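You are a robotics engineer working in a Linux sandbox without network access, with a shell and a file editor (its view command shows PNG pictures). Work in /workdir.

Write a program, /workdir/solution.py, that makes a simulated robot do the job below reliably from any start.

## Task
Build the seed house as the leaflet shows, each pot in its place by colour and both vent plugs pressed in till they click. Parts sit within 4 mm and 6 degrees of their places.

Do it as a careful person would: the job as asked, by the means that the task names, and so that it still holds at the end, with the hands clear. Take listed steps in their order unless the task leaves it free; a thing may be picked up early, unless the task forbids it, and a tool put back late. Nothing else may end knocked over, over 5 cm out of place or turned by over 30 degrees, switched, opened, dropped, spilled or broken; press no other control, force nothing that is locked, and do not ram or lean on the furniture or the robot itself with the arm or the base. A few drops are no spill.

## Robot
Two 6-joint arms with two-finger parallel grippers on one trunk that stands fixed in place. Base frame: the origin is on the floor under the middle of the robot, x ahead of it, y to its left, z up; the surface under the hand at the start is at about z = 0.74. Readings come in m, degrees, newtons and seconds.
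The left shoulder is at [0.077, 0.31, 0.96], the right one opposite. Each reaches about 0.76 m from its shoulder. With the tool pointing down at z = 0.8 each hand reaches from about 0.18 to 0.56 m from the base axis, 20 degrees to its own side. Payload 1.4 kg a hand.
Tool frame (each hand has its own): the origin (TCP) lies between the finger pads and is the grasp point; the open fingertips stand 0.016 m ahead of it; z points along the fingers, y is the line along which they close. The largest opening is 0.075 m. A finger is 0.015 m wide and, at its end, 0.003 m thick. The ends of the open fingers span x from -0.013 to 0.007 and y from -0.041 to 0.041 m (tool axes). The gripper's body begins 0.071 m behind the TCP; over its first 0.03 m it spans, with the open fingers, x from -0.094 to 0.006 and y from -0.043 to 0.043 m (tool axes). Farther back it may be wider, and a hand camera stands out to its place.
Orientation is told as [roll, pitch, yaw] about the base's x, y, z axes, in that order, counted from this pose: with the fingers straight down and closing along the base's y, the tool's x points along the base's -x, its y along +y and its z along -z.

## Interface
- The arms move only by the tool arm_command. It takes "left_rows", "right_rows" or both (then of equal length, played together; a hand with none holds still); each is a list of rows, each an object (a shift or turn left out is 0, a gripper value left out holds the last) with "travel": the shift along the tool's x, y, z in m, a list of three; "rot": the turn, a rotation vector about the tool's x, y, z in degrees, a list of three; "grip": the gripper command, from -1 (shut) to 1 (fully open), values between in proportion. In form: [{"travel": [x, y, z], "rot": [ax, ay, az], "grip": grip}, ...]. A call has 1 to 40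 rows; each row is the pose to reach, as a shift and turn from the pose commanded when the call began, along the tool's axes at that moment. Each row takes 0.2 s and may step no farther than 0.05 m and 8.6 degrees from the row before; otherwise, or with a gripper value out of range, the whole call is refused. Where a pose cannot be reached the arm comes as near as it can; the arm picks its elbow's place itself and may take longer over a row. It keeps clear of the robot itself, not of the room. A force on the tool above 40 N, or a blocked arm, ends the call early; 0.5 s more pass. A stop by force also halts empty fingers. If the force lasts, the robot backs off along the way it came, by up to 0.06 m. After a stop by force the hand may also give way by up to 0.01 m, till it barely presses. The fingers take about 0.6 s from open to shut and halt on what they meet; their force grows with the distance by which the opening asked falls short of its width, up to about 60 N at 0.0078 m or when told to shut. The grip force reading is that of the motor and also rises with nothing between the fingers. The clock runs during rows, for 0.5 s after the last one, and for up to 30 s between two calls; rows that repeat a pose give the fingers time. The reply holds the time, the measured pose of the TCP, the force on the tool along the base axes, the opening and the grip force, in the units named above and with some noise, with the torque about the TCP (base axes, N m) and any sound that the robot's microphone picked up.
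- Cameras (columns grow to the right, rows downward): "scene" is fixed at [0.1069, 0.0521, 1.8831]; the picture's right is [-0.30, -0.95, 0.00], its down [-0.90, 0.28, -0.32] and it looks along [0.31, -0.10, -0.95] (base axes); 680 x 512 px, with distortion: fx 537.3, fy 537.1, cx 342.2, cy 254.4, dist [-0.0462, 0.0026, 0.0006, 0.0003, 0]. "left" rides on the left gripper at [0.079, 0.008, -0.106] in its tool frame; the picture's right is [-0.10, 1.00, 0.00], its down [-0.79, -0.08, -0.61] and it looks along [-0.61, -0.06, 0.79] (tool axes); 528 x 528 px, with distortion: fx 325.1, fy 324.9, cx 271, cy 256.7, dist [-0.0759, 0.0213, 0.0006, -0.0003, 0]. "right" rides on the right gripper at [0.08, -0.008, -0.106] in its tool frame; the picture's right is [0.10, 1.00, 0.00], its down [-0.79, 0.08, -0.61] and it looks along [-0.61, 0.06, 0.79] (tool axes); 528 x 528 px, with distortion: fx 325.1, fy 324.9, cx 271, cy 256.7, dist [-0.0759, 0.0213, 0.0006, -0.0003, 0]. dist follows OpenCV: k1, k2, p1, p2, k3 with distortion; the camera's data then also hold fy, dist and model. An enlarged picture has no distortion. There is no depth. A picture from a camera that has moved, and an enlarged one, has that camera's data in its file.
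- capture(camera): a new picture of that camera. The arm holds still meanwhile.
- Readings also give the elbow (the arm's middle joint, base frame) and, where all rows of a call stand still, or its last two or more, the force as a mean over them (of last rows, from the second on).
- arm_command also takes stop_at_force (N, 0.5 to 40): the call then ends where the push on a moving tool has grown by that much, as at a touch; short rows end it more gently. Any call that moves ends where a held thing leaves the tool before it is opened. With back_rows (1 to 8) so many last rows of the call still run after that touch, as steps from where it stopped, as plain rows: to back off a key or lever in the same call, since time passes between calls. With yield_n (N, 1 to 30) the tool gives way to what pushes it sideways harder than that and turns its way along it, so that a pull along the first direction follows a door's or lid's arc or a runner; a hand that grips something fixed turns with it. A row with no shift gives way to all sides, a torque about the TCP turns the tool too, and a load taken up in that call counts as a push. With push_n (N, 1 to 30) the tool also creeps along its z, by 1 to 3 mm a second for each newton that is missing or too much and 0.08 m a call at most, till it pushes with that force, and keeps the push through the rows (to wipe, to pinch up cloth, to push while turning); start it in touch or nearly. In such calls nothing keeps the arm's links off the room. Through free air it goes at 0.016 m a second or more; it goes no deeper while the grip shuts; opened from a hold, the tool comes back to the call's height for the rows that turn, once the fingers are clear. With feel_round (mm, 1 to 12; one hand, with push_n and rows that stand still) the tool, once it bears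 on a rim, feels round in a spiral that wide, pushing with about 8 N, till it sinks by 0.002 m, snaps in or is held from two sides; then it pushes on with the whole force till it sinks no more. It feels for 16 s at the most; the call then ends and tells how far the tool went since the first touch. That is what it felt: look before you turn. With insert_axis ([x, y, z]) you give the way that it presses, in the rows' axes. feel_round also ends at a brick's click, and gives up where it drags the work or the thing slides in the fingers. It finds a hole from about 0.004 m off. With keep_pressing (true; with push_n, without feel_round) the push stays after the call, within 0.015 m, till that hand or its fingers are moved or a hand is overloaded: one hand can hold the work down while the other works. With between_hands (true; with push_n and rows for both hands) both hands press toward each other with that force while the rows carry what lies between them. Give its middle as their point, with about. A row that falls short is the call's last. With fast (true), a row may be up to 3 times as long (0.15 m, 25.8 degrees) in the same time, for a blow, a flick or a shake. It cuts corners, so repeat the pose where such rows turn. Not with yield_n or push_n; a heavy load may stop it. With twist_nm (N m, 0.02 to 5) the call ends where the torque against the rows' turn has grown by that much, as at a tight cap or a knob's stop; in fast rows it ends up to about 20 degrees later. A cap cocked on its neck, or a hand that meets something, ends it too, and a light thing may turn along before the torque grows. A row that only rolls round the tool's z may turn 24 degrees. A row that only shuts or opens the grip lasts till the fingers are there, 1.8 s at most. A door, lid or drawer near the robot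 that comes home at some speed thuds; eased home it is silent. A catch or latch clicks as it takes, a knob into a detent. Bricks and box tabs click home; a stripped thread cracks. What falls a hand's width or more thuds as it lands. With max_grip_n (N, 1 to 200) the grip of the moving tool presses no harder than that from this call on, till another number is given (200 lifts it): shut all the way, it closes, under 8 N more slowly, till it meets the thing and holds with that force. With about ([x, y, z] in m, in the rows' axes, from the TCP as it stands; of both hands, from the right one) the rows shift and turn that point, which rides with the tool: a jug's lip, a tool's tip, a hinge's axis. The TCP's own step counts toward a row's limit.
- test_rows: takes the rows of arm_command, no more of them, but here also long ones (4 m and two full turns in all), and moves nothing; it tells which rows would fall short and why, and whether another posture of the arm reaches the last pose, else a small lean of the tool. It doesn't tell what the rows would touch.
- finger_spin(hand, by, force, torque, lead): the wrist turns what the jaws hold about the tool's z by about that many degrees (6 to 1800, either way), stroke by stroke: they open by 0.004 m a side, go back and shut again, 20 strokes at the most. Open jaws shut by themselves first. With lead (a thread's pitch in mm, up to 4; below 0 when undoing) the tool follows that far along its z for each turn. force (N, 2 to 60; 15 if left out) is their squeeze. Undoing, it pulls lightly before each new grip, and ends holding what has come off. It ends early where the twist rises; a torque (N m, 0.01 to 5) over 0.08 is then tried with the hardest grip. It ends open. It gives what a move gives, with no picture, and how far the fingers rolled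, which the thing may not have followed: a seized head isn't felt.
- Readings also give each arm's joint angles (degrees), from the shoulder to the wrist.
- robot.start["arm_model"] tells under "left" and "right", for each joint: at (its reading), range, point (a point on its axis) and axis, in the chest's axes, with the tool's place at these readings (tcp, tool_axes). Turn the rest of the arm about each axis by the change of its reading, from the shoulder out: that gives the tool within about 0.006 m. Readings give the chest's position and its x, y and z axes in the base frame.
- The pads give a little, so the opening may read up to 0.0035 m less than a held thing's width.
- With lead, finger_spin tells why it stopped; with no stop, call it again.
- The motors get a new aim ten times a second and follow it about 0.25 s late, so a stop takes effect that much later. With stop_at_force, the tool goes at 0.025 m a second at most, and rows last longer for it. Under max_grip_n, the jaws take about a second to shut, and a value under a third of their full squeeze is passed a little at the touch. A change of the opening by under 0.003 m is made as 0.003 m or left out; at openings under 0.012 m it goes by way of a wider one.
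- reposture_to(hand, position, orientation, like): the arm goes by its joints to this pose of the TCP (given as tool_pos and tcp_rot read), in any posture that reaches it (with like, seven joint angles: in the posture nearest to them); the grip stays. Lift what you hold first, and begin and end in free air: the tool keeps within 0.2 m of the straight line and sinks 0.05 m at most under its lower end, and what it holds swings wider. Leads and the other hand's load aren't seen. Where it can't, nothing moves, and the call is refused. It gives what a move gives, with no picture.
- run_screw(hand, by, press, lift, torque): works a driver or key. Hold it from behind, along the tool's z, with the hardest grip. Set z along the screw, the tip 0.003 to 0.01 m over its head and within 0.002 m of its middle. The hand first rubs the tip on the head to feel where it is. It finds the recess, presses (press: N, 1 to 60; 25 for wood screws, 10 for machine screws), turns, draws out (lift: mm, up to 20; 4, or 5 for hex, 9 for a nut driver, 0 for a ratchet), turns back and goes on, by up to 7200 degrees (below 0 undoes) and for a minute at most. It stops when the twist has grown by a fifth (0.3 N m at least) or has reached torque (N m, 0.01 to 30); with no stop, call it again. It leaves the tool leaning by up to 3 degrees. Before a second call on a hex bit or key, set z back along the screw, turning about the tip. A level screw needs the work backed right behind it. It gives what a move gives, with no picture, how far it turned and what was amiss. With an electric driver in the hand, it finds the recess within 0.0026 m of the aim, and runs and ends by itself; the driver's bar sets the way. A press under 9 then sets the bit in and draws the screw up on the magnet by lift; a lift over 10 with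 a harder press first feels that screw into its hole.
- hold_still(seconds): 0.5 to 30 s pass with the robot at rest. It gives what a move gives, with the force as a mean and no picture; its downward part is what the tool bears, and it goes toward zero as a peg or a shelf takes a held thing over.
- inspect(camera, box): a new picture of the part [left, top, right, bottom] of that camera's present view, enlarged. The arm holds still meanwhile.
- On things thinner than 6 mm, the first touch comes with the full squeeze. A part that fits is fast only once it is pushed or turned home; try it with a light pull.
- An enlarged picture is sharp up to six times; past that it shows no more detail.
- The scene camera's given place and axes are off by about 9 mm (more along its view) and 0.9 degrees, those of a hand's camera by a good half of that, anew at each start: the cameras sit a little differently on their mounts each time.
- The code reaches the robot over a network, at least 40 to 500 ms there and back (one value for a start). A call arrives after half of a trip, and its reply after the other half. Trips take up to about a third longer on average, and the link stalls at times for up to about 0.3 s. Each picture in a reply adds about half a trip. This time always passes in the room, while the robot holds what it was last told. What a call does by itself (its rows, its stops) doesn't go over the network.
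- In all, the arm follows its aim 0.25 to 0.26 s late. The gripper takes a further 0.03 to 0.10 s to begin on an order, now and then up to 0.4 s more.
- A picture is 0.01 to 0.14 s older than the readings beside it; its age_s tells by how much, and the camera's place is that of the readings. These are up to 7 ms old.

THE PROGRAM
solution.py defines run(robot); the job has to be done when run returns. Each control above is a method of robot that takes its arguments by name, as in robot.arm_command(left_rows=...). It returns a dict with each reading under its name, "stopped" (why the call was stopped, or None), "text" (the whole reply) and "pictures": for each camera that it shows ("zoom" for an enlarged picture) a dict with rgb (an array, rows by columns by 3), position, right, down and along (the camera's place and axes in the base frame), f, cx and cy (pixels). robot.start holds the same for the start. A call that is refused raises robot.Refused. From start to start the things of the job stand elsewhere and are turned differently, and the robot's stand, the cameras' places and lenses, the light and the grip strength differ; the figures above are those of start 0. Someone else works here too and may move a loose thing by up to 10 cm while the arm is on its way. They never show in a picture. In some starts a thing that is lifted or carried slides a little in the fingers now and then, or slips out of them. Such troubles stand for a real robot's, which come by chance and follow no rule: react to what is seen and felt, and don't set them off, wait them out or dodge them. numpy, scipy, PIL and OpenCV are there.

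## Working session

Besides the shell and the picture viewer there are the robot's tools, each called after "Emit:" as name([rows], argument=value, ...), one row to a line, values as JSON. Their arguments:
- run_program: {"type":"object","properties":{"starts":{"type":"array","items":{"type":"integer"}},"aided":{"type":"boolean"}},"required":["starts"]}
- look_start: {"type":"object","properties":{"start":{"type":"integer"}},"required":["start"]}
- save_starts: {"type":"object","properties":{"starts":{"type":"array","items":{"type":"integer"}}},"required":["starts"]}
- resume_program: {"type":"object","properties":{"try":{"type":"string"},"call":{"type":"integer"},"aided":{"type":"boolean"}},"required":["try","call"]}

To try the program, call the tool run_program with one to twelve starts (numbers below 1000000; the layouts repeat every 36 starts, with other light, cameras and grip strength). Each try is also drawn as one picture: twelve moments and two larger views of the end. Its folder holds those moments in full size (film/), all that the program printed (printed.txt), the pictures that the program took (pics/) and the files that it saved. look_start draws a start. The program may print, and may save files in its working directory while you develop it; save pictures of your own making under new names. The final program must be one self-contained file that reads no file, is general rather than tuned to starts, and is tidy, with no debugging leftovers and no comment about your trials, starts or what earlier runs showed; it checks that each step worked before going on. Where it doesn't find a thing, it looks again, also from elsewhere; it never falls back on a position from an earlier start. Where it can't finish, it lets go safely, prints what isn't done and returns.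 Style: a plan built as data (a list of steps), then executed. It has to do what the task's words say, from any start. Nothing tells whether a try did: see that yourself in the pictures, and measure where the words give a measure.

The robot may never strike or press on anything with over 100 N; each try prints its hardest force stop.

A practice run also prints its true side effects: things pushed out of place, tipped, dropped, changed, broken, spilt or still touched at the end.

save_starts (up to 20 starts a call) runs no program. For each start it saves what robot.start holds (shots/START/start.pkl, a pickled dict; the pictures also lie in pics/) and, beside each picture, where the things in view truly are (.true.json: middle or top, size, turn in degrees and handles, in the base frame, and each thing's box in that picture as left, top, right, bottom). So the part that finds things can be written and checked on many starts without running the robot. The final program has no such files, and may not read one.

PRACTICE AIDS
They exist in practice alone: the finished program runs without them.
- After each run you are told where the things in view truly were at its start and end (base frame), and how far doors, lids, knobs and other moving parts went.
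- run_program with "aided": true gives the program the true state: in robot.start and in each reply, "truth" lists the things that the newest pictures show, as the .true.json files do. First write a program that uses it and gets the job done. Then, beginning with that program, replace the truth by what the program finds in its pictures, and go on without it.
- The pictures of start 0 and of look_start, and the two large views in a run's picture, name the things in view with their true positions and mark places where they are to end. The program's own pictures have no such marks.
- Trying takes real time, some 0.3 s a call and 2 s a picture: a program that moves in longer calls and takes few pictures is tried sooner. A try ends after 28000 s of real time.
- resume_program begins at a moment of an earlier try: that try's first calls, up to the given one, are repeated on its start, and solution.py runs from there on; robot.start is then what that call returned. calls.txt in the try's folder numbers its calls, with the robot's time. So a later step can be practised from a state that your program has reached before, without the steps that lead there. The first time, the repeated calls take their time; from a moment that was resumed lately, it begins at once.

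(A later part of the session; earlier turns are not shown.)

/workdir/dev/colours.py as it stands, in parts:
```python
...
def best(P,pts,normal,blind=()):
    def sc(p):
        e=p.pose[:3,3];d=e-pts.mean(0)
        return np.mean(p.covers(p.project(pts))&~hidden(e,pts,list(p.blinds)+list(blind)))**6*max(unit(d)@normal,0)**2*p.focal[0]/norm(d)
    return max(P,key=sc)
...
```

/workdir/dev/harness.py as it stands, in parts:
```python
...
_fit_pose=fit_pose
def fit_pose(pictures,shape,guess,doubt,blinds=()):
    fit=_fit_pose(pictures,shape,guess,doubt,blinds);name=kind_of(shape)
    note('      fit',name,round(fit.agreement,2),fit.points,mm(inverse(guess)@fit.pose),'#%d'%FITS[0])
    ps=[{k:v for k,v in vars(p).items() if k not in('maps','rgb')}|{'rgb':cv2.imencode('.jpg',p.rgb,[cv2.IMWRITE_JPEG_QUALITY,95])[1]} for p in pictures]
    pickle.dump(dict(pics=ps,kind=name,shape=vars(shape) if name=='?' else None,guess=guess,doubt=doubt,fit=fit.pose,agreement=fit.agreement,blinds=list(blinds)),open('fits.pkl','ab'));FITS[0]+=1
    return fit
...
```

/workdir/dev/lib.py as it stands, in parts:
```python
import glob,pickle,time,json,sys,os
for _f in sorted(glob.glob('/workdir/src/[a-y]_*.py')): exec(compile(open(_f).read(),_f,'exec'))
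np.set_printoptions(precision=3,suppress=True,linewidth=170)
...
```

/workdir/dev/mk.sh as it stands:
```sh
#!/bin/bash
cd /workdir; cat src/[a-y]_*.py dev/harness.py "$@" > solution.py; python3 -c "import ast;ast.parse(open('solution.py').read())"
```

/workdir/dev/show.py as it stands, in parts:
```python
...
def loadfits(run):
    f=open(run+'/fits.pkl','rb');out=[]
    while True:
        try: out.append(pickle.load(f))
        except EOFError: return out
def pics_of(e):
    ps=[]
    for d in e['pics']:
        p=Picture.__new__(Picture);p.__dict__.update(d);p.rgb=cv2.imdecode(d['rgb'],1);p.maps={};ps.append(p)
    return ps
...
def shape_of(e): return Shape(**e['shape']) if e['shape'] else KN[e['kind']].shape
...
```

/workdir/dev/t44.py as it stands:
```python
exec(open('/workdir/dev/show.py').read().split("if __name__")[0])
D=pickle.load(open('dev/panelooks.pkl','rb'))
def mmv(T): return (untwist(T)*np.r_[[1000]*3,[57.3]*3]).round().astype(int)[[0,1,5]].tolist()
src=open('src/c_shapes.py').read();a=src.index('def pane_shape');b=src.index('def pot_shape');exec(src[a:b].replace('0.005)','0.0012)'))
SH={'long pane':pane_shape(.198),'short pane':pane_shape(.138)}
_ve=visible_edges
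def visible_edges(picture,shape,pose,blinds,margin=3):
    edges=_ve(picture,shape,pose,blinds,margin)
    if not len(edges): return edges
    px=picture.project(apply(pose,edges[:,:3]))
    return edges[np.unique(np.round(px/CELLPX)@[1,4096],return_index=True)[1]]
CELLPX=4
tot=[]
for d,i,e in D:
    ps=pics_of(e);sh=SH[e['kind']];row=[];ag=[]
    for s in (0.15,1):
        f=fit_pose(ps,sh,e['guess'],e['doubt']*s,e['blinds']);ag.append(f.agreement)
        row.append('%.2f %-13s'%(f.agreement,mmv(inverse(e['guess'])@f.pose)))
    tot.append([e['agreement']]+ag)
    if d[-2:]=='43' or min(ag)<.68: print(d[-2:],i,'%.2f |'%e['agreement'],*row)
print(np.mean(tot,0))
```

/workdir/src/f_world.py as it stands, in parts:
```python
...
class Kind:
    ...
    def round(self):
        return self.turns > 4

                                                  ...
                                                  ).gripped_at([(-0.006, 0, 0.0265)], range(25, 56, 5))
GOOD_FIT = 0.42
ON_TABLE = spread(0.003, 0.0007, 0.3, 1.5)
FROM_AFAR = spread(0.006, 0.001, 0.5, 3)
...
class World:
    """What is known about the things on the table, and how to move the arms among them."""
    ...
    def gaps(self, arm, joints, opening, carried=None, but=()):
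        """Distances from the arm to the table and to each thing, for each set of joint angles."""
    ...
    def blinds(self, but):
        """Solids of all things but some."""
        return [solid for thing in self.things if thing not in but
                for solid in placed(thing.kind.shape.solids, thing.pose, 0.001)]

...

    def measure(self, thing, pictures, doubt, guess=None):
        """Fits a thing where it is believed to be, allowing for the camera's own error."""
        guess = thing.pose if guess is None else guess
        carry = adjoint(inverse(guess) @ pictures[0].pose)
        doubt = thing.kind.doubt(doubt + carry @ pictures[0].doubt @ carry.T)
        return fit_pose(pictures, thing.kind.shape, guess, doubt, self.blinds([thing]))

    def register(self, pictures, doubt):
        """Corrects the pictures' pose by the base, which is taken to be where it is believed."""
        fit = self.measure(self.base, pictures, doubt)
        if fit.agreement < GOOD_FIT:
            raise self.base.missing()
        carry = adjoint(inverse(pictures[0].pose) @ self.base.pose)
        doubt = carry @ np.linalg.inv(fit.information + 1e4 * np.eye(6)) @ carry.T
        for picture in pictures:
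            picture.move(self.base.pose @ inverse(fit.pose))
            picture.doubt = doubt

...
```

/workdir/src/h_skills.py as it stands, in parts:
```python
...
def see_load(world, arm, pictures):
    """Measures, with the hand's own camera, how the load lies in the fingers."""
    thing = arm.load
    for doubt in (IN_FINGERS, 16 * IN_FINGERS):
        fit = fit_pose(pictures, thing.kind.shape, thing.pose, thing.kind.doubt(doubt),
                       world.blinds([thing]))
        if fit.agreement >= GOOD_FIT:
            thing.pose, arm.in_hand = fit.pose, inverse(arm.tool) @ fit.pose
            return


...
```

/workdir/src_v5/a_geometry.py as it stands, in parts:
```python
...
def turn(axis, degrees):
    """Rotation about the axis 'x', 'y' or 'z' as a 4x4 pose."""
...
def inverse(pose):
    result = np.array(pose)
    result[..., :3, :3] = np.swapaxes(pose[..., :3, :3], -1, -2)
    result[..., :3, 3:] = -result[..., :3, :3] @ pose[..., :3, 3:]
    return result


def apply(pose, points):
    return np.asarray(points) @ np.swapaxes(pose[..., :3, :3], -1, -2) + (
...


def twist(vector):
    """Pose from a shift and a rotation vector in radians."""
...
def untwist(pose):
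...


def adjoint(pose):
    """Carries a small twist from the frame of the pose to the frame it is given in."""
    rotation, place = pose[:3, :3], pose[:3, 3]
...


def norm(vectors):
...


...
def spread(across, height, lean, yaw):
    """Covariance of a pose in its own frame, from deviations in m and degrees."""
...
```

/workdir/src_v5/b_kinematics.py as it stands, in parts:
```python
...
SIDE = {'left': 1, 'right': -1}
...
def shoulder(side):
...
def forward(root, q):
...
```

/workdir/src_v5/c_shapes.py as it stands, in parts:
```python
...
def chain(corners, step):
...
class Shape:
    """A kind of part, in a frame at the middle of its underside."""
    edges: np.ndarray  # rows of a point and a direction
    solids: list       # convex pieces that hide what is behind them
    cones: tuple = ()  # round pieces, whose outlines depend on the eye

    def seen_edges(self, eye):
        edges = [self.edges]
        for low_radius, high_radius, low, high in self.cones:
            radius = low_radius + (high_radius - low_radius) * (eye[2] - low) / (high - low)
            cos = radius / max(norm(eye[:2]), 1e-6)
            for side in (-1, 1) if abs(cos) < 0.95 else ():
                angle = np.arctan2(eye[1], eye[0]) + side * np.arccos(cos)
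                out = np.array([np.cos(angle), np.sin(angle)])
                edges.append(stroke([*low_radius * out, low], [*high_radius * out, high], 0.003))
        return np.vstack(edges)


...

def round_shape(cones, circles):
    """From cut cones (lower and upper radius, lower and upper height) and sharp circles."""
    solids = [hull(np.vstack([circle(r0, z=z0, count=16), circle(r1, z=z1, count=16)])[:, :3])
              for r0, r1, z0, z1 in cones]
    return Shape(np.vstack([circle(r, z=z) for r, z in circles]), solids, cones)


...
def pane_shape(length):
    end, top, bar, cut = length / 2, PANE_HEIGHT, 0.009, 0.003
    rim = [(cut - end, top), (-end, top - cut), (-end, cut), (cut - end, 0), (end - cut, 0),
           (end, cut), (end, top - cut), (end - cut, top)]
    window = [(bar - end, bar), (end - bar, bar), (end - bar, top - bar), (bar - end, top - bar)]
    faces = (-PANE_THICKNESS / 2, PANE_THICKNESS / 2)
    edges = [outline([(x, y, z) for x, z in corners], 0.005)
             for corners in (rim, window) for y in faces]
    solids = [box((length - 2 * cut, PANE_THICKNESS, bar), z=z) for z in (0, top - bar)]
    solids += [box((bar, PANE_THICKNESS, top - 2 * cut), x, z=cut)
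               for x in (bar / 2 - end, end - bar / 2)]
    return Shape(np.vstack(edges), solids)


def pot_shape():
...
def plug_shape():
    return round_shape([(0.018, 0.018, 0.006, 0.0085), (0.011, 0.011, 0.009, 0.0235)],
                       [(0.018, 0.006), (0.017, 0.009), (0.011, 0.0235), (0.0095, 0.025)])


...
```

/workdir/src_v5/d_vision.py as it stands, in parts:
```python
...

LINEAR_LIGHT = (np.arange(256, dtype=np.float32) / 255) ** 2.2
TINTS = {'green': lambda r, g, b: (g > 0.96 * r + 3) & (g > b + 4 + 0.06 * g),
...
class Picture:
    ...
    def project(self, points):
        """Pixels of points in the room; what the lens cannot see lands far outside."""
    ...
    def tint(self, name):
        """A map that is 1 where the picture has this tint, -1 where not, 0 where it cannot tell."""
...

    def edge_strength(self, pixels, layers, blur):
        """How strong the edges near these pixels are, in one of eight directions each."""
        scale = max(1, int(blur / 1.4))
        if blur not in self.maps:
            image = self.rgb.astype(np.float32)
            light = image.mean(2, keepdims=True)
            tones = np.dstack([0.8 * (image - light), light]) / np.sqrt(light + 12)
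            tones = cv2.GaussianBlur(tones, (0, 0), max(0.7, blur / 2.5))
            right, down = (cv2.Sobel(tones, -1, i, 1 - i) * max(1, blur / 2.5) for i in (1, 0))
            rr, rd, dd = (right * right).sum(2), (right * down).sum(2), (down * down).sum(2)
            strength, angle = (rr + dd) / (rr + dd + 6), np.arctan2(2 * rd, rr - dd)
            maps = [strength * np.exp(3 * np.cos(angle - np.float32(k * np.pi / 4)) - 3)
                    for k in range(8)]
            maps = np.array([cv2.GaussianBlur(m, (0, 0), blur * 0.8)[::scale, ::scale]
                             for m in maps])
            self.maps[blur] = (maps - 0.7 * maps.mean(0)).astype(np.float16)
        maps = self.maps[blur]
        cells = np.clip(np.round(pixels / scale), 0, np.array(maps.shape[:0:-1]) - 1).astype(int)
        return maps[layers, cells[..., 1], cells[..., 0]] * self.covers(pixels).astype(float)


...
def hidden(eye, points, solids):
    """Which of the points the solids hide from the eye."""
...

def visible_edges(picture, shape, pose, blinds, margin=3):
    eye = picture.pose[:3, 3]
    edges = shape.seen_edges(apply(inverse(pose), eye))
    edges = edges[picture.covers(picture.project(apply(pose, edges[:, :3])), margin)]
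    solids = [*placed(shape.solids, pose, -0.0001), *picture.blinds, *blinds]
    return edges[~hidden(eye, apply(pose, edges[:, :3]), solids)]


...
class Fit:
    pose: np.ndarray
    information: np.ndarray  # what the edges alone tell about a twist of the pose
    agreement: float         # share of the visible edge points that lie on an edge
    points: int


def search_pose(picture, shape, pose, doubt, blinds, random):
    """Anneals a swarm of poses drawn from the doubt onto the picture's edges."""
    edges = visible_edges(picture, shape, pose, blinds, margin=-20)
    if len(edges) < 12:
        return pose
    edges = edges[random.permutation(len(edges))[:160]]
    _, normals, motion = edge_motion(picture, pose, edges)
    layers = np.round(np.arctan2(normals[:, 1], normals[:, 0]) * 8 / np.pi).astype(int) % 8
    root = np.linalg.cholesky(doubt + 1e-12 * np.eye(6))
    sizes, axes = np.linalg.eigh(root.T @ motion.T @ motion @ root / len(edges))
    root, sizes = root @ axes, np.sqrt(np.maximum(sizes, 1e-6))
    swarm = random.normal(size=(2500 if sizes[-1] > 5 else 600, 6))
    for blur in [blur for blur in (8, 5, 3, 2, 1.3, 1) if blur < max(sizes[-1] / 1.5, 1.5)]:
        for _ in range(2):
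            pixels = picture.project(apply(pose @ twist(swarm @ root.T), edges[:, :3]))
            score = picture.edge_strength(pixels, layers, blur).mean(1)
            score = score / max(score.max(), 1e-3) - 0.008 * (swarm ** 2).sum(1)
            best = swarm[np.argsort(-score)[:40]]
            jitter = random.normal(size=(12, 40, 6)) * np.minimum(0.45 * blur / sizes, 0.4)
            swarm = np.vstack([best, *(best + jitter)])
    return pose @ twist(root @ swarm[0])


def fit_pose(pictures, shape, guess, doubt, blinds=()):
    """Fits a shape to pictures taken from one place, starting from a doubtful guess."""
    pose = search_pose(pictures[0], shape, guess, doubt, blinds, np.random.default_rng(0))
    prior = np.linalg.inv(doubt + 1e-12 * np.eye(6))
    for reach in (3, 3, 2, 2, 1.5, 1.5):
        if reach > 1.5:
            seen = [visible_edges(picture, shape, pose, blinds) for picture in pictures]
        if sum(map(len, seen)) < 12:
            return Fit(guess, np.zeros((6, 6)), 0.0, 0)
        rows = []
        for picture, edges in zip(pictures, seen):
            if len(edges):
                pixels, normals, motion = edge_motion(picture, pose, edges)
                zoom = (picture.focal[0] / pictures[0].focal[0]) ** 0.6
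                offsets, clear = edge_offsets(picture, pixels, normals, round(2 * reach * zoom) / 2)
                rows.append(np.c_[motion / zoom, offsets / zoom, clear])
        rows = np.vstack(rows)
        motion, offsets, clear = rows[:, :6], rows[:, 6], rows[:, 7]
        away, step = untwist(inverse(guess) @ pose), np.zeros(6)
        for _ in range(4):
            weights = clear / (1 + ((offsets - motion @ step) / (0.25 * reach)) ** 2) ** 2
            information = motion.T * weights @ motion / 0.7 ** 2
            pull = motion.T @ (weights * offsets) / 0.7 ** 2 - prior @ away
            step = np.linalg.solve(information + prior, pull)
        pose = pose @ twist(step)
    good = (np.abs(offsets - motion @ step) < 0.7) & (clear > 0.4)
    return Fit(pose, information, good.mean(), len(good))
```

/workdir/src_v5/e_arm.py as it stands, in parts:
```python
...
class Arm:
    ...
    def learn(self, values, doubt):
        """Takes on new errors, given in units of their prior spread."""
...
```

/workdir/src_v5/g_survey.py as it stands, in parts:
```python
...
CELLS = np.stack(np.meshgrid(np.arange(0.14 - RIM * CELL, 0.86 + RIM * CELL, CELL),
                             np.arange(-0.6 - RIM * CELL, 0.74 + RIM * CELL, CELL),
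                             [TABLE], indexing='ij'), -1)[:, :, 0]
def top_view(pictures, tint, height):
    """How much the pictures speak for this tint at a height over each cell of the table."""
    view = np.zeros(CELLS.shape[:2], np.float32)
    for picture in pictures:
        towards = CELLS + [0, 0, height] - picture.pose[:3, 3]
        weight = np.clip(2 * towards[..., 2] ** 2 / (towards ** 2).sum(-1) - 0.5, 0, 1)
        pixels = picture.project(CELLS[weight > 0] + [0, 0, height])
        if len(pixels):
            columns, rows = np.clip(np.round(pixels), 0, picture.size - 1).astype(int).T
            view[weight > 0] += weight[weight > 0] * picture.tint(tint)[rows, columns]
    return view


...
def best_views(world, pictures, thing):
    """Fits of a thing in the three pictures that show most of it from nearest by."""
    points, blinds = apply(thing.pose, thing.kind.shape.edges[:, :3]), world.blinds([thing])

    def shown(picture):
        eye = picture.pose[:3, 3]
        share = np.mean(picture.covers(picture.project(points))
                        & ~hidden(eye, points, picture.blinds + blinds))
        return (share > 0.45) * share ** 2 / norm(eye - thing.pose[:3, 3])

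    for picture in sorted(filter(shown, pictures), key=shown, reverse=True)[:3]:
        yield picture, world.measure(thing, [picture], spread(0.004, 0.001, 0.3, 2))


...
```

```bash
cd /workdir && cat > dev/t45.py <<'E'
exec(open('/workdir/dev/t44.py').read().split('tot=[]')[0])
src=open('src/d_vision.py').read();a=src.index('def fit_pose')
exec(src[a:].replace('doubt, blinds=()):','doubt, blinds=(), seed=0, start=None, scale=1):').replace('search_pose(pictures[0], shape, guess, doubt, blinds, np.random.default_rng(0))','search_pose(pictures[0], shape, guess if start is None else start, doubt*scale, blinds, np.random.default_rng(seed))'))
tot=[];t0=time.time()
for d,i,e in D:
    ps=pics_of(e);sh=SH[e['kind']];row=[];best=None
    for n,s in enumerate((1,.1,.1,1,.03,.1,.03,.1)):
        f=fit_pose(ps,sh,e['guess'],e['doubt'],e['blinds'],n,best.pose if best and n not in(1,3) else None,s)
        if best is None or f.agreement>best.agreement: best=f
        row.append('%.2f'%f.agreement)
        if best.agreement>.75: break
    tot.append([e['agreement'],best.agreement])
    if len(row)>1: print(d[-2:],i,'%.2f |'%e['agreement'],*row,mmv(inverse(e['guess'])@best.pose))
print(np.mean(tot,0),time.time()-t0)
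E
python3 dev/t45.py
```

```text
43 198 0.40 | 0.62 0.92 [-3, 0, 0]
43 200 0.26 | 0.52 0.56 0.58 0.57 0.61 0.58 0.59 0.61 [-1, -2, 0]
43 202 0.23 | 0.59 0.55 0.56 0.60 0.55 0.54 0.56 0.55 [3, 1, 1]
43 204 0.35 | 0.60 0.92 [1, 3, 0]
43 205 0.67 | 0.75 0.75 0.75 [0, 2, 0]
43 206 0.37 | 0.47 0.89 [1, -1, 0]
43 207 0.67 | 0.55 0.55 0.67 0.66 0.60 0.56 0.58 0.56 [2, -3, 0]
43 208 0.33 | 0.60 0.61 0.56 0.60 0.57 0.57 0.60 0.55 [0, 0, 1]
43 209 0.74 | 0.66 0.75 0.76 [1, -1, 0]
43 210 0.52 | 0.55 0.83 [-1, 3, 0]
43 211 0.66 | 0.68 0.67 0.68 0.66 0.69 0.68 0.69 0.67 [2, 3, 2]
43 306 0.32 | 0.47 0.30 0.55 0.53 0.50 0.56 0.44 0.57 [-7, -9, -5]
43 307 0.58 | 0.65 0.57 0.67 0.66 0.66 0.67 0.66 0.65 [7, -15, -5]
43 308 0.66 | 0.71 0.40 0.71 0.71 0.71 0.71 0.71 0.71 [5, -15, -5]
43 311 0.38 | 0.47 0.45 0.45 0.38 0.43 0.40 0.45 0.47 [2, 2, 1]
43 315 0.33 | 0.47 0.61 0.95 [-2, 6, 0]
43 316 0.67 | 0.56 0.63 0.57 0.64 0.64 0.60 0.64 0.64 [3, 1, 0]
43 317 0.55 | 0.52 0.40 0.47 0.48 0.51 0.47 0.52 0.49 [9, 5, 1]
56 207 0.85 | 0.61 0.60 0.62 0.59 0.60 0.60 0.59 0.61 [2, 1, -1]
63 165 0.56 | 0.57 0.90 [2, -1, 0]
63 200 0.88 | 0.65 0.94 [2, -2, 0]
65 210 0.68 | 0.56 0.79 [0, 0, 0]
t0 157 0.53 | 0.56 0.57 0.56 0.55 0.56 0.57 0.57 0.57 [1, -3, 1]
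t0 172 0.70 | 0.73 0.71 0.69 0.71 0.71 0.70 0.73 0.70 [1, 0, 0]
t0 187 0.81 | 0.54 0.82 [-3, -2, 0]
t0 202 0.71 | 0.74 0.85 [-2, 0, 0]
t0 203 0.56 | 0.57 0.73 0.73 0.75 0.72 0.73 0.74 0.72 [0, 1, 0]
[0.707 0.823] 60.5771222114563
```

```bash
cd /workdir && cat > dev/t46.py <<'E'
exec(open('/workdir/dev/t44.py').read().split('tot=[]')[0])
for k,L in (('long pane',.198),('short pane',.138)):
    e_=L/2-.002;SH[k].green=chain([(-e_,0,.04),(-e_,0,.098),(e_,0,.098),(e_,0,.04)],.005)[:,:3]
src=open('src/d_vision.py').read();a=src.index('def search_pose');b=src.index('def fit_pose')
exec(src[a:b].replace('''            score = score / max(score.max(), 1e-3) - 0.008 * (swarm ** 2).sum(1)
''','''            score = score / max(score.max(), 1e-3) - 0.008 * (swarm ** 2).sum(1)
            px=picture.project(apply(pose @ twist(swarm @ root.T), shape.green))
            c=np.clip(np.round(px),0,picture.size-1).astype(int)
            score+=WT*picture.tint('green')[c[...,1],c[...,0]].mean(1)
'''))
tot=[];t0=time.time()
for d,i,e in D:
    ps=pics_of(e);sh=SH[e['kind']];row=[];ag=[]
    for WT in (.4,1,2):
        f=fit_pose(ps,sh,e['guess'],e['doubt'],e['blinds']);ag.append(f.agreement)
        row.append('%.2f %-13s'%(f.agreement,mmv(inverse(e['guess'])@f.pose)))
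    tot.append([e['agreement']]+ag)
    if min(ag)<.7: print(d[-2:],i,'%.2f |'%e['agreement'],*row)
print(np.mean(tot,0),time.time()-t0)
E
python3 dev/t46.py
```

```text
37 200 0.82 | 0.85 [-1, 1, 0]    0.85 [-1, 1, 0]    0.69 [2, 3, 0]    
37 235 0.83 | 0.88 [-2, 1, 0]    0.66 [-3, 2, 1]    0.56 [-3, 2, 1]   
37 254 0.85 | 0.89 [0, 0, 0]     0.67 [-1, 0, -1]   0.87 [0, 0, 0]    
43 196 0.30 | 0.81 [0, -1, 0]    0.81 [0, -1, 0]    0.63 [-8, 0, 1]   
43 198 0.40 | 0.92 [-3, 0, 0]    0.93 [-3, 0, 0]    0.62 [-4, 1, 0]   
43 199 0.74 | 0.78 [-4, 1, 0]    0.53 [1, 3, 0]     0.57 [1, 3, 0]    
43 205 0.67 | 0.70 [1, 3, 0]     0.70 [1, 3, 0]     0.76 [0, 2, 0]    
43 207 0.67 | 0.57 [1, -3, 0]    0.56 [1, -2, 0]    0.52 [1, -3, 0]   
43 209 0.74 | 0.66 [1, 2, -2]    0.74 [1, -1, 0]    0.66 [1, 2, -2]   
43 242 0.56 | 0.95 [2, -7, -5]   0.94 [9, -8, -5]   0.41 [-2, -7, -3] 
43 306 0.32 | 0.50 [-8, -9, -5]  0.50 [-8, -9, -5]  0.55 [-7, -9, -5] 
43 307 0.58 | 0.66 [6, -15, -5]  0.67 [6, -15, -5]  0.65 [6, -15, -5] 
43 312 0.76 | 0.70 [-6, 2, 0]    0.71 [-6, 2, 0]    0.65 [-6, 2, -1]  
43 315 0.33 | 0.95 [-2, 6, 0]    0.95 [-2, 6, 0]    0.59 [-5, 4, 0]   
43 316 0.67 | 0.61 [3, 1, 0]     0.62 [2, 1, 0]     0.59 [2, 1, 0]    
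45 200 0.76 | 0.68 [-1, 2, 1]    0.87 [0, 1, 0]     0.55 [-2, 3, 1]   
45 215 0.74 | 0.44 [-2, 3, 1]    0.48 [-2, 3, 1]    0.43 [-2, 3, 1]   
56 207 0.85 | 0.89 [-1, 0, 1]    0.89 [-1, 0, 1]    0.50 [-3, -2, 0]  
58 180 0.84 | 0.90 [0, 1, 0]     0.91 [0, 1, 0]     0.47 [-2, 3, 1]   
58 225 0.83 | 0.88 [0, 2, 0]     0.90 [0, 2, 0]     0.44 [-3, 3, 1]   
65 190 0.84 | 0.88 [-1, -1, 0]   0.87 [-1, -1, 0]   0.50 [-3, 1, 1]   
65 237 0.85 | 0.83 [2, 0, 0]     0.65 [-3, -2, -2]  0.64 [-2, -2, -2] 
65 252 0.83 | 0.86 [0, 0, 0]     0.55 [-1, 1, 1]    0.48 [-5, 1, 1]   
[0.707 0.841 0.825 0.783] 83.80532503128052
```

```bash
cd /workdir && cat > dev/sub.py <<'E'
def sub(f,a,b):
    f='/workdir/src/'+f+'.py';s=open(f).read();assert s.count(a)==1,(f,a,s.count(a));open(f,'w').write(s.replace(a,b))
E
python3 - <<'E'
exec(open('/workdir/dev/sub.py').read())
sub('c_shapes','''    cones: tuple = ()  # round pieces, whose outlines depend on the eye
''','''    cones: tuple = ()  # round pieces, whose outlines depend on the eye
    green: tuple = ()  # points inside thin green bars, which edges alone easily mistake
''')
sub('c_shapes','''for x, z in corners], 0.005)''','''for x, z in corners], 0.002)''')
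sub('c_shapes','''               for x in (bar / 2 - end, end - bar / 2)]
    return Shape(np.vstack(edges), solids)
''','''               for x in (bar / 2 - end, end - bar / 2)]
    spine = [(i * (end - 0.002), 0, z - 0.002) for i, z in ((-1, 0.04), (-1, top), (1, top), (1, 0.04))]
    return Shape(np.vstack(edges), solids, green=chain(spine, 0.005)[:, :3])
''')
sub('d_vision','''    def edge_strength(self''','''    def tinted(self, name, points):
        """The values of that map where these points show."""
        cells = np.clip(np.round(self.project(points)), 0, self.size - 1).astype(int)
        return self.tint(name)[cells[..., 1], cells[..., 0]]

    def edge_strength(self''')
sub('g_survey','''        pixels = picture.project(CELLS[weight > 0] + [0, 0, height])
        if len(pixels):
            columns, rows = np.clip(np.round(pixels), 0, picture.size - 1).astype(int).T
            view[weight > 0] += weight[weight > 0] * picture.tint(tint)[rows, columns]
''','''        steep = weight > 0
        view[steep] += weight[steep] * picture.tinted(tint, CELLS[steep] + [0, 0, height])
''')
sub('d_vision','''def visible_edges(picture, shape, pose, blinds, margin=3):
    eye''','''def visible_edges(picture, shape, pose, blinds, margin=3):
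    """The edge points that the picture shows, thinned out where they crowd in it."""
    eye''')
sub('d_vision','''    return edges[~hidden(eye, apply(pose, edges[:, :3]), solids)]
''','''    edges = edges[~hidden(eye, apply(pose, edges[:, :3]), solids)]
    cells = np.round(picture.project(apply(pose, edges[:, :3])) / shape.spacing)
    return edges[np.unique(cells @ [1, 4096], return_index=True)[1]]
'''.replace('shape.spacing','SPACING'))
sub('d_vision','''LINEAR_LIGHT =''','''SPACING = 3
LINEAR_LIGHT =''')
sub('d_vision','''            pixels = picture.project(apply(pose @ twist(swarm @ root.T), edges[:, :3]))
            score = picture.edge_strength(pixels, layers, blur).mean(1)
            score = score / max(score.max(), 1e-3) - 0.008 * (swarm ** 2).sum(1)
''','''            poses = pose @ twist(swarm @ root.T)
            pixels = picture.project(apply(poses, edges[:, :3]))
            score = picture.edge_strength(pixels, layers, blur).mean(1)
            score = score / max(score.max(), 1e-3) - 0.008 * (swarm ** 2).sum(1)
            if len(shape.green):
                score += 0.3 * picture.tinted('green', apply(poses, shape.green)).mean(1)
''')
sub('d_vision','''def fit_pose(pictures, shape, guess, doubt, blinds=()):
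    """Fits a shape to pictures taken from one place, starting from a doubtful guess."""
    pose = search_pose(pictures[0], shape, guess, doubt, blinds, np.random.default_rng(0))
''','''def refine_pose(pictures, shape, pose, guess, doubt, blinds):
    """Draws a nearly right pose onto the edges, weighing them against the guess."""
''')
sub('d_vision','''    return Fit(pose, information, good.mean(), len(good))
''','''    return Fit(pose, information, good.mean(), len(good))


def fit_pose(pictures, shape, guess, doubt, blinds=(), tries=4):
    """Fits a shape to pictures taken from one place, searching widely and narrowly in turn."""
    random, fits = np.random.default_rng(0), []
    for width in [1, 0.1, 1, 0.1][:tries]:
        start = search_pose(pictures[0], shape, guess, width * doubt, blinds, random)
        fits.append(refine_pose(pictures, shape, start, guess, doubt, blinds))
        if fits[-1].agreement > 0.72:
            break
    return max(fits, key=lambda fit: fit.agreement * min(fit.points, 40))
''')
sub('f_world','''    def measure(self, thing, pictures, doubt, guess=None):''','''    def measure(self, thing, pictures, doubt, tries=4):''')
sub('f_world','''        guess = thing.pose if guess is None else guess
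        carry = adjoint(inverse(guess) @ pictures[0].pose)''','''        carry = adjoint(inverse(thing.pose) @ pictures[0].pose)''')
sub('f_world','''thing.kind.shape, guess, doubt, self.blinds([thing]))''','''thing.kind.shape, thing.pose, doubt, self.blinds([thing]), tries)''')
sub('g_survey','''spread(0.004, 0.001, 0.3, 2))''','''spread(0.004, 0.001, 0.3, 2), tries=1)''')
E
grep -n "measure(" src/*.py | cut -c1-150
sed -i 's/^def fit_pose(pictures,shape,guess,doubt,blinds=()):/def fit_pose(pictures,shape,guess,doubt,blinds=(),tries=4):/;s/fit=_fit_pose(pictures,shape,guess,doubt,blinds)/fit=_fit_pose(pictures,shape,guess,doubt,blinds,tries)/' dev/harness.py
cat > dev/t47.py <<'E'
exec(open('/workdir/dev/show.py').read().split("if __name__")[0])
import collections
R=collections.defaultdict(list)
for run in sys.argv[1:]:
  for i,e in enumerate(loadfits('runs/034_start'+run)):
    if e['kind'] in('?','leaflet') or (i%2 and 'pane' not in e['kind']): continue
    t0=time.process_time();f=fit_pose(pics_of(e),shape_of(e),e['guess'],e['doubt'],e['blinds']);d=untwist(inverse(e['fit'])@f.pose)
    k=e['kind'].split()[-1]+('H' if 'pane' in e['kind'] and e['guess'][2,3]>.76 else '')
    R[k].append([e['agreement'],f.agreement,norm(d[:3])*1e3,norm(d[3:])*57.3,time.process_time()-t0,f.points])
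    if e['agreement']>.42 and (norm(d[:3])>.003 or f.agreement<e['agreement']-.12): print(run,i,k,'%.2f>%.2f'%(e['agreement'],f.agreement),f.points,(d*np.r_[[1e3]*3,[57.3]*3]).round().astype(int).tolist(),end=' | ')
print()
for k,r in R.items(): r=np.array(r);print(k,len(r),r.mean(0).round(2),np.median(r,0)[2:4].round(2))
E
export OMP_NUM_THREADS=1 OPENBLAS_NUM_THREADS=1; (timeout 560 python3 dev/t47.py 43 45 > /tmp/a.txt 2>&1 & timeout 560 python3 dev/t47.py 37 55 > /tmp/b.txt 2>&1; wait); cat /tmp/a.txt /tmp/b.txt
```

```text
src/f_world.py:270:    def measure(self, thing, pictures, doubt, tries=4):
src/f_world.py:278:        fit = self.measure(self.base, pictures, doubt)
src/g_survey.py:116:        yield picture, world.measure(thing, [picture], spread(0.004, 0.001, 0.3, 2), tries=1)
src/g_survey.py:209:        fit = world.measure(base, pictures, spread(0.008, 0.002, 0.3, 2))
src/g_survey.py:294:            fit = world.measure(thing, [picture], FROM_AFAR)
src/h_skills.py:27:    fit = world.measure(thing, pictures, doubt)
src/h_skills.py:173:        fit = world.measure(arm.load, pictures, spreading)
src/h_skills.py:192:        fits = [world.measure(post, [pictures[0], zoom], spread(0.0004, 0.0002, 1.2, 1))
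src/h_skills.py:226:    fit = world.measure(host, pictures, ON_TABLE)
43 26 pot 0.83>0.67 51 [0, 0, 0, 0, 0, 0] | 43 42 pot 0.83>0.65 54 [0, 0, 0, 0, 0, 0] | 43 120 base 1.00>0.81 26 [0, 0, 0, 0, 0, 0] | 43 126 base 1.00>0.85 26 [-1, 0, 0, 0, 0, 0] | 43 210 pane 0.52>0.83 293 [-1, 11, -1, 0, 0, 6] | 43 211 pane 0.66>0.81 216 [-2, 7, 0, 0, 0, 4] | 43 312 pane 0.76>0.68 152 [0, 3, 0, 0, 0, 0] | 43 316 pane 0.67>0.62 116 [2, 3, 0, 0, 0, 0] | 43 317 pane 0.55>0.90 222 [-2, 2, -2, 0, 0, -1] | 
base 145 [  0.74   0.73   0.35   0.1    0.4  151.41] [0.17 0.06]
pot 73 [ 0.84  0.82  0.2   0.05  0.23 70.21] [0.11 0.03]
plug 19 [  0.72   0.72   0.48   0.1    0.35 139.47] [0.12 0.06]
post 87 [  0.85   0.86   0.19   0.2    0.23 198.8 ] [0.05 0.06]
pane 35 [  0.58   0.82   6.1    1.63   0.57 192.74] [2.61 0.41]
paneH 68 [  0.8    0.83   0.4    0.2    0.36 570.16] [0.08 0.05]
roof 10 [  0.72   0.74   0.87   0.15   0.47 178.1 ] [0.62 0.13]
37 199 paneH 0.90>0.89 293 [1, -1, -3, 0, -1, 1] | 37 386 plug 0.73>0.52 135 [-1, -2, 0, -1, 2, 0] | 55 84 base 0.96>0.76 119 [1, 0, -1, 0, 0, 0] | 55 173 paneH 0.88>0.76 744 [0, -1, -1, 0, 0, 0] | 55 322 paneH 0.91>0.83 175 [1, 2, -4, -1, -1, -1] | 55 354 plug 0.71>0.42 120 [0, 2, 0, 0, -1, 0] | 
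base 119 [  0.82   0.81   0.2    0.08   0.29 131.62] [0.1  0.05]
pot 51 [ 0.86  0.83  0.34  0.04  0.18 65.43] [0.11 0.03]
plug 21 [  0.69   0.68   0.48   0.19   0.37 124.52] [0.1  0.04]
post 101 [  0.87   0.89   0.13   0.15   0.22 234.55] [0.03 0.05]
pane 8 [  0.82   0.86   0.59   0.15   0.57 261.62] [0.55 0.14]
paneH 94 [  0.87   0.89   0.31   0.1    0.32 648.65] [0.07 0.02]
roof 12 [  0.81   0.82   0.2    0.12   0.36 311.83] [0.05 0.02]
```

```bash
cd /workdir && python3 - <<'E'
exec(open('/workdir/dev/sub.py').read())
sub('d_vision','''    cells = np.round(picture.project(apply(pose, edges[:, :3])) / SPACING)
    return edges[np.unique(cells @ [1, 4096], return_index=True)[1]]
''','''    cells = np.round(picture.project(apply(pose, edges[:, :3])) / 3)
    return edges[np.diff(cells, axis=0, prepend=-1).any(1)]
''')
sub('d_vision','SPACING = 3\n','')
E
export OMP_NUM_THREADS=1 OPENBLAS_NUM_THREADS=1; (timeout 560 python3 dev/t47.py 43 45 > /tmp/a.txt 2>&1 & timeout 560 python3 dev/t47.py 37 55 > /tmp/b.txt 2>&1; wait); cat /tmp/a.txt /tmp/b.txt; for s in 55 37; do sed -n '/STEP press/,$p' runs/034_start$s/trace.txt | grep -v STATE | cut -c1-130; done
```

```text
43 26 pot 0.83>0.66 73 [0, 0, 0, 0, 0, 0] | 43 42 pot 0.83>0.64 73 [0, 0, 0, 0, 0, 0] | 43 120 base 1.00>0.81 26 [0, 0, 0, 0, 0, 0] | 43 126 base 1.00>0.85 26 [-1, 0, 0, 0, 0, 0] | 43 210 pane 0.52>0.80 399 [-2, 10, -1, 0, 0, 6] | 43 243 pane 0.76>0.74 247 [3, -2, 0, -1, 0, 0] | 43 317 pane 0.55>0.91 262 [-2, 2, -2, 0, 0, -1] | 43 319 paneH 0.79>0.69 569 [-1, 1, 3, 0, 0, 0] | 43 362 plug 0.71>0.52 207 [-4, 0, 3, -1, 0, 0] | 45 104 pot 0.61>0.89 89 [-1, 1, 3, 0, 0, 0] | 45 170 pane 0.76>0.74 339 [5, 0, 0, 0, 0, 0] | 
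base 145 [  0.74   0.73   0.36   0.1    0.4  151.84] [0.17 0.06]
pot 73 [ 0.84  0.83  0.2   0.05  0.23 79.16] [0.08 0.02]
plug 19 [  0.72   0.71   0.63   0.13   0.35 150.47] [0.12 0.07]
post 87 [  0.85   0.86   0.14   0.12   0.24 215.57] [0.05 0.04]
pane 35 [  0.58   0.8    5.93   1.54   0.6  261.43] [1.4  0.29]
paneH 68 [  0.8    0.82   0.43   0.24   0.37 586.32] [0.09 0.04]
roof 10 [  0.72   0.74   0.88   0.14   0.45 178.  ] [0.64 0.14]
37 40 pot 0.76>0.63 67 [0, 3, 0, 0, 0, 0] | 55 38 pot 0.84>0.56 75 [1, -2, 0, 0, 0, 0] | 55 84 base 0.96>0.76 119 [1, 0, -1, 0, 0, 0] | 55 173 paneH 0.88>0.75 749 [0, -1, -1, 0, 0, 0] | 55 322 paneH 0.91>0.82 214 [1, 2, -5, -1, -1, -1] | 55 354 plug 0.71>0.42 126 [0, 1, 0, -1, 1, 0] | 
base 119 [  0.82   0.81   0.2    0.08   0.29 132.04] [0.1  0.05]
pot 51 [ 0.86  0.84  0.25  0.03  0.19 77.94] [0.09 0.03]
plug 21 [  0.69   0.69   0.3    0.15   0.34 135.52] [0.07 0.04]
post 101 [  0.87   0.88   0.08   0.11   0.21 246.03] [0.03 0.04]
pane 8 [  0.82   0.83   0.56   0.1    0.52 321.  ] [0.51 0.08]
paneH 94 [  0.87   0.88   0.26   0.08   0.31 662.14] [0.06 0.02]
roof 12 [  0.81   0.82   0.13   0.08   0.33 313.42] [0.06 0.01]
 608 STEP press the plugs till they click cpu 108
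 611       fit plug 0.44 178 [ 0.3  2.1  0.1  0.  -0.   0. ] #360
 615   ! arm_command None ['heard: snap']
 617   CLICK
 620       fit plug 0.39 206 [-4.1  0.4  1.   0.  -0.1  0. ] #361
 620   TROUBLE the plug is not where it was
 624       fit plug 0.62 96 [-5.4  4.2 -0.1  0.   0.  -0. ] #362
 624   FOUND plug [0.396, 0.147, 0.869] 0.0
 627       fit plug 0.62 180 [ 3.3 -2.3  0.  -0.  -0.  -0. ] #363
 633   ! arm_command None ['heard: snap']
 635   CLICK
 635 STEP take the hands away cpu 110
 636 END cpu 110
 660 STEP press the plugs till they click cpu 124
 663       fit plug 0.7 208 [ 1.3  1.1  1.1  0.1  0.1 -0. ] #402
 668   ! arm_command None ['heard: snap']
 670   CLICK
 674       fit plug 0.41 180 [ 1.2 -0.5 -0.3  0.  -0.   0. ] #403
 674   TROUBLE the plug is not where it was
 678       fit plug 0.66 108 [ 2.6  2.5  0.6  0.1 -0.   0. ] #404
 678   FOUND plug [0.34, -0.01, 0.869] 0.0
 682       fit plug 0.69 208 [-0.9 -0.9  1.5 -0.  -0.1  0. ] #405
 693   ! arm_command None ['heard: snap']
 695   CLICK
 695 STEP take the hands away cpu 126
 696 END cpu 126
```

```bash
cd /workdir && python3 dev/show.py runs/034_start55 360 361 363 && cp pics/a.png pics/b.png && python3 dev/show.py runs/034_start55 360r 361r 354r && python3 -c "
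import cv2,numpy as np
a=cv2.imread('pics/b.png');b=cv2.imread('pics/a.png');cv2.imwrite('pics/a.png',cv2.resize(np.vstack([a,b]),None,fx=.75,fy=.75,interpolation=cv2.INTER_AREA))"
```

```text
(no output)
```

View /workdir/pics/a.png

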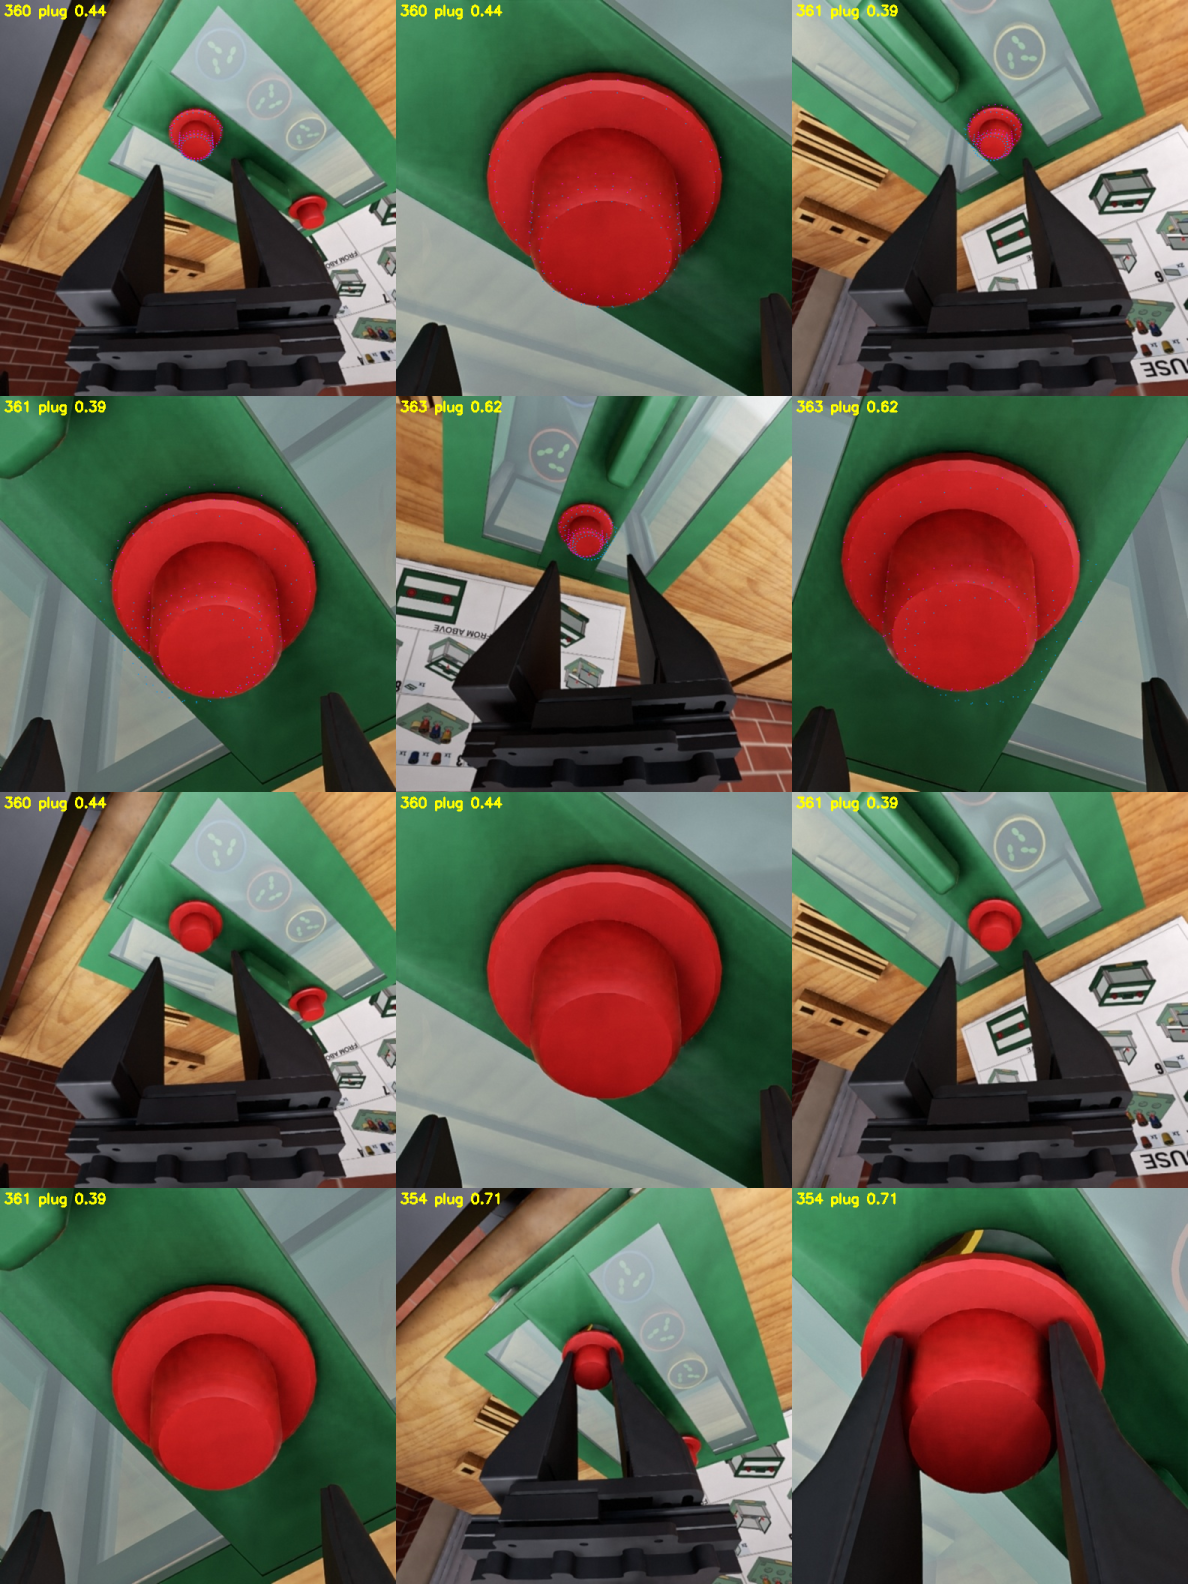

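```bash
cd /workdir && for k in plug pot post roof base; do echo "== $k"; for f in runs/034_*/trace.txt; do sed -n "/STEP find the base's front/,\$p" $f | grep " fit $k " | awk -v f=${f:14:2} '$4<0.52{printf "%s:%s:%s(%s) ",f,$NF,$4,$5}'; done; echo; done; grep -h TROUBLE runs/034_*/trace.txt | sed 's/^ *[0-9]* *//' | sort | uniq -c
```

```text
== plug
37:#385:0.39(148) 37:#403:0.41(180) 55:#349:0.49(208) 55:#360:0.44(178) 55:#361:0.39(206) 56:#255:0.2(140) 56:#256:0.26(113) 56:#257:0.45(117) 56:#258:0.26(115) 56:#283:0.45(206) 58:#252:0.47(208) 58:#263:0.44(186) 58:#275:0.42(208) 60:#288:0.5(210) 67:#345:0.47(206) 
== pot
55:#48:0.51(90) 
== post
43:#226:0.43(221) 43:#238:0.51(214) 
== roof
47:#414:0.26(224) 47:#415:0.48(386) 
== base

      8 TROUBLE no hand can take the part to its place
      1 TROUBLE the left arm fell short: out of reach
      7 TROUBLE the long pane is not where it was
      3 TROUBLE the plug is not where it was
      1 TROUBLE the post does not go in
      5 TROUBLE the right arm fell short: out of reach
      1 TROUBLE the roof is not where it was
      1 TROUBLE the short pane does not go in
      5 TROUBLE the short pane is not where it was
```

```bash
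cd /workdir && python3 - <<'E'
exec(open('/workdir/dev/sub.py').read())
import re
sub('c_shapes','''    green: tuple = ()  # points inside thin green bars, which edges alone easily mistake
''','''    green: tuple = ()  # points inside thin green bars, which edges alone easily mistake
    plain: bool = False  # its inner edges hardly show
''')
sub('c_shapes','def round_shape(cones, circles):','def round_shape(cones, circles, plain=False):')
sub('c_shapes','for r, z in circles]), solids, cones)','for r, z in circles]), solids, cones, plain=plain)')
sub('c_shapes','(0.011, 0.0235), (0.0095, 0.025)])','(0.011, 0.0235), (0.0095, 0.025)], True)')
sub('d_vision','''    points: int
''','''    points: int
    good: bool
''')
sub('d_vision','0.0, 0)','0.0, 0, False)')
sub('d_vision','''    good = (np.abs(offsets - motion @ step) < 0.7) & (clear > 0.4)
    return Fit(pose, information, good.mean(), len(good))
''','''    agreement = np.mean((np.abs(offsets - motion @ step) < 0.7) & (clear > 0.4))
    return Fit(pose, information, agreement, len(rows), agreement > (0.32 if shape.plain else 0.42))
''')
sub('f_world','GOOD_FIT = 0.42\n','')
for f in('f_world','h_skills'):
    p=f'/workdir/src/{f}.py';s=open(p).read();s=s.replace('fit.agreement < GOOD_FIT','not fit.good').replace('fit.agreement >= GOOD_FIT','fit.good');open(p,'w').write(s)
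E
grep -n GOOD_FIT src/*.py dev/harness.py dev/dry.py; for s in 45 63; do grep -B3 -A6 "out of reach, appr" runs/034_start$s/trace.txt | grep -v STATE | cut -c1-520; done
```

```text
 176       fit pot 0.83 76 [-0.  0.  0. -0.  0. -0.] #110
 176       fit base 0.58 77 [ 1.9  0.7  1.1  0.1 -0.3  0.5] #111
 176    obs [ 1.8 -0.7  7.7  0.1 -1.  -0.6] new [-0.  0.  0.] miss [-0.7 -0.9 -0. ] 
 177   ! arm_command None ["left hand out of reach, approached as far as the arm can: row 1 (row 1: the arm would meet the robot's body; short by 0.011 m and 2.0 degrees)"]
 178   TROUBLE the left arm fell short: out of reach
 183       fit pot 0.91 76 [-0.1  0.2  0.   0.2  0.1 -0. ] #112
 184   let go [-1.6, -0.1, 4.8] [ 0.1  1.   0.6 -1.3  0.1  0.4]
 187       fit pot 0.88 90 [-0.7  1.3  0.4  0.  -0.1  0. ] #113
 187 TAKE orange pot left cost 0.37 lean 0 [0.33 0.3 ] -> [ 0.28 -0.09  0.75]
 418       fit roof 0.96 223 [-1.   2.6 -3.8 -0.6 -0.2 -0.1] #230
 420   closed 0.0137 off [ 0.4 -0.   1.  -0.1  0.1 -0.1]
 422       fit roof 0.95 166 [-1.2  0.1 -0.4 -0.2 -0.  -0. ] #231
 424   ! arm_command None ["right hand out of reach, approached as far as the arm can: row 11 (row 11: the arm would meet the robot's body; short by 0.011 m and 3.0 degrees)"]
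 425   TROUBLE the right arm fell short: out of reach
 432       fit base 0.79 271 [ 0.6 -2.7 -3.  -0.2 -0.3  0.1] #232
 432       fit roof 0.91 704 [-0.1  0.5 -1.6  0.2 -0.8  0.6] #233
 432    obs [ 2.1  1.9 12.1  0.7 -1.7  0.6] new [-0.1  0.5 -1.6] miss [4.1 2.9 1.3] 
 449       fit base 0.82 266 [ 1.  -2.5 -3.2 -0.2 -0.2  0.1] #234
 449       fit roof 0.92 710 [ 0.4  0.6 -0.6  0.1  0.  -0.1] #235
```

```bash
cd /workdir && grep "STATE\|TAKE" runs/034_start45/trace.txt | awk '$1>150 && $1<200'; grep "STATE\|TAKE" runs/034_start63/trace.txt | awk '$1>400 && $1<440'; ls runs/034_start45/pics | sed -n '1,5p'; ls runs/034_start45/pics | wc -l; cat runs/034_start45/calls.txt | sed -n 174,179p; ls runs/034_start45 | head -50 | tr '\n' ' '
```

```text
 161 TAKE orange pot left cost 0.26 lean 0 [0.19 0.6 ] -> [ 0.28 -0.09  0.75]
 161 STATE s161
 187 TAKE orange pot left cost 0.37 lean 0 [0.33 0.3 ] -> [ 0.28 -0.09  0.75]
 187 STATE s187
 415 STATE s415
 415 TAKE roof left cost 0.04 lean 15 [0.49 0.44] -> [ 0.34 -0.08  0.86]
 415 STATE s415
000_left.json
000_left.png
000_right.json
000_right.png
000_scene.json
498
174 379.8 s capture
175 381.2 s arm_command
176 381.3 s capture
177 382.5 s arm_command
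178 383.3 s reposture_to
179 384.4 s hold_still
calls.txt film film.png fits.pkl pics printed.txt s109.pkl s129.pkl s145.pkl s161.pkl s187.pkl s203.pkl s221.pkl s239.pkl s270.pkl s288.pkl s313.pkl s34.pkl s340.pkl s367.pkl s493.pkl s528.pkl s53.pkl s552.pkl s56.pkl s574.pkl s595.pkl s596.pkl s68.pkl s7.pkl s76.pkl s93.pkl solution.py trace.txt 
```

```bash
cd /workdir && cat > dev/t1.py <<'E'
def run(robot):
    W=World(robot);W.things=W.things[:2];rng=np.random.default_rng(1);out=[]
    for side,arm in W.arms.items():
        arm.learn(np.zeros(18),np.eye(18));root=shoulder(side);q0=arm.read;T0=forward(root,q0)
        Q=rng.uniform([-75,-40,35,-30,-50,-110],[60,60,150,85,50,110],(60000,6))*[SIDE[side],1,1,1,1,1]
        T=forward(root,Q);ok=(T[:,2,3]>.76)&(T[:,2,3]<1.15)&(T[:,2,2]<-.1);Q=Q[ok][:6000]
        g=W.gaps(arm,Q,.075)[1:].min(0);Q=Q[(g>-.01)&(g<.06)|(Q[:,0]*SIDE[side]<-50)&(g>0)][:200]
        for q in Q:
            mid=np.array([q[0]*.6,20,70,50,0,q[5]*.7]);path=np.vstack([np.linspace(q0,mid,11)[1:],np.linspace(mid,q,25)[1:]])
            steps=untwist(inverse(T0)@forward(root,path))
            try: r=robot.test_rows(**{side+'_rows':[{'travel':s[:3].tolist(),'rot':np.degrees(s[3:]).tolist()} for s in steps]})
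            except robot.Refused as e: print(e);continue
            out.append((side,path,r['text']))
    pickle.dump(out,open('probe.pkl','wb'));print(len(out));print(out[0][2]);print([o[2] for o in out if 'body' in o[2]][:2])
E
dev/mk.sh dev/t1.py
```

```text
(no output)
```

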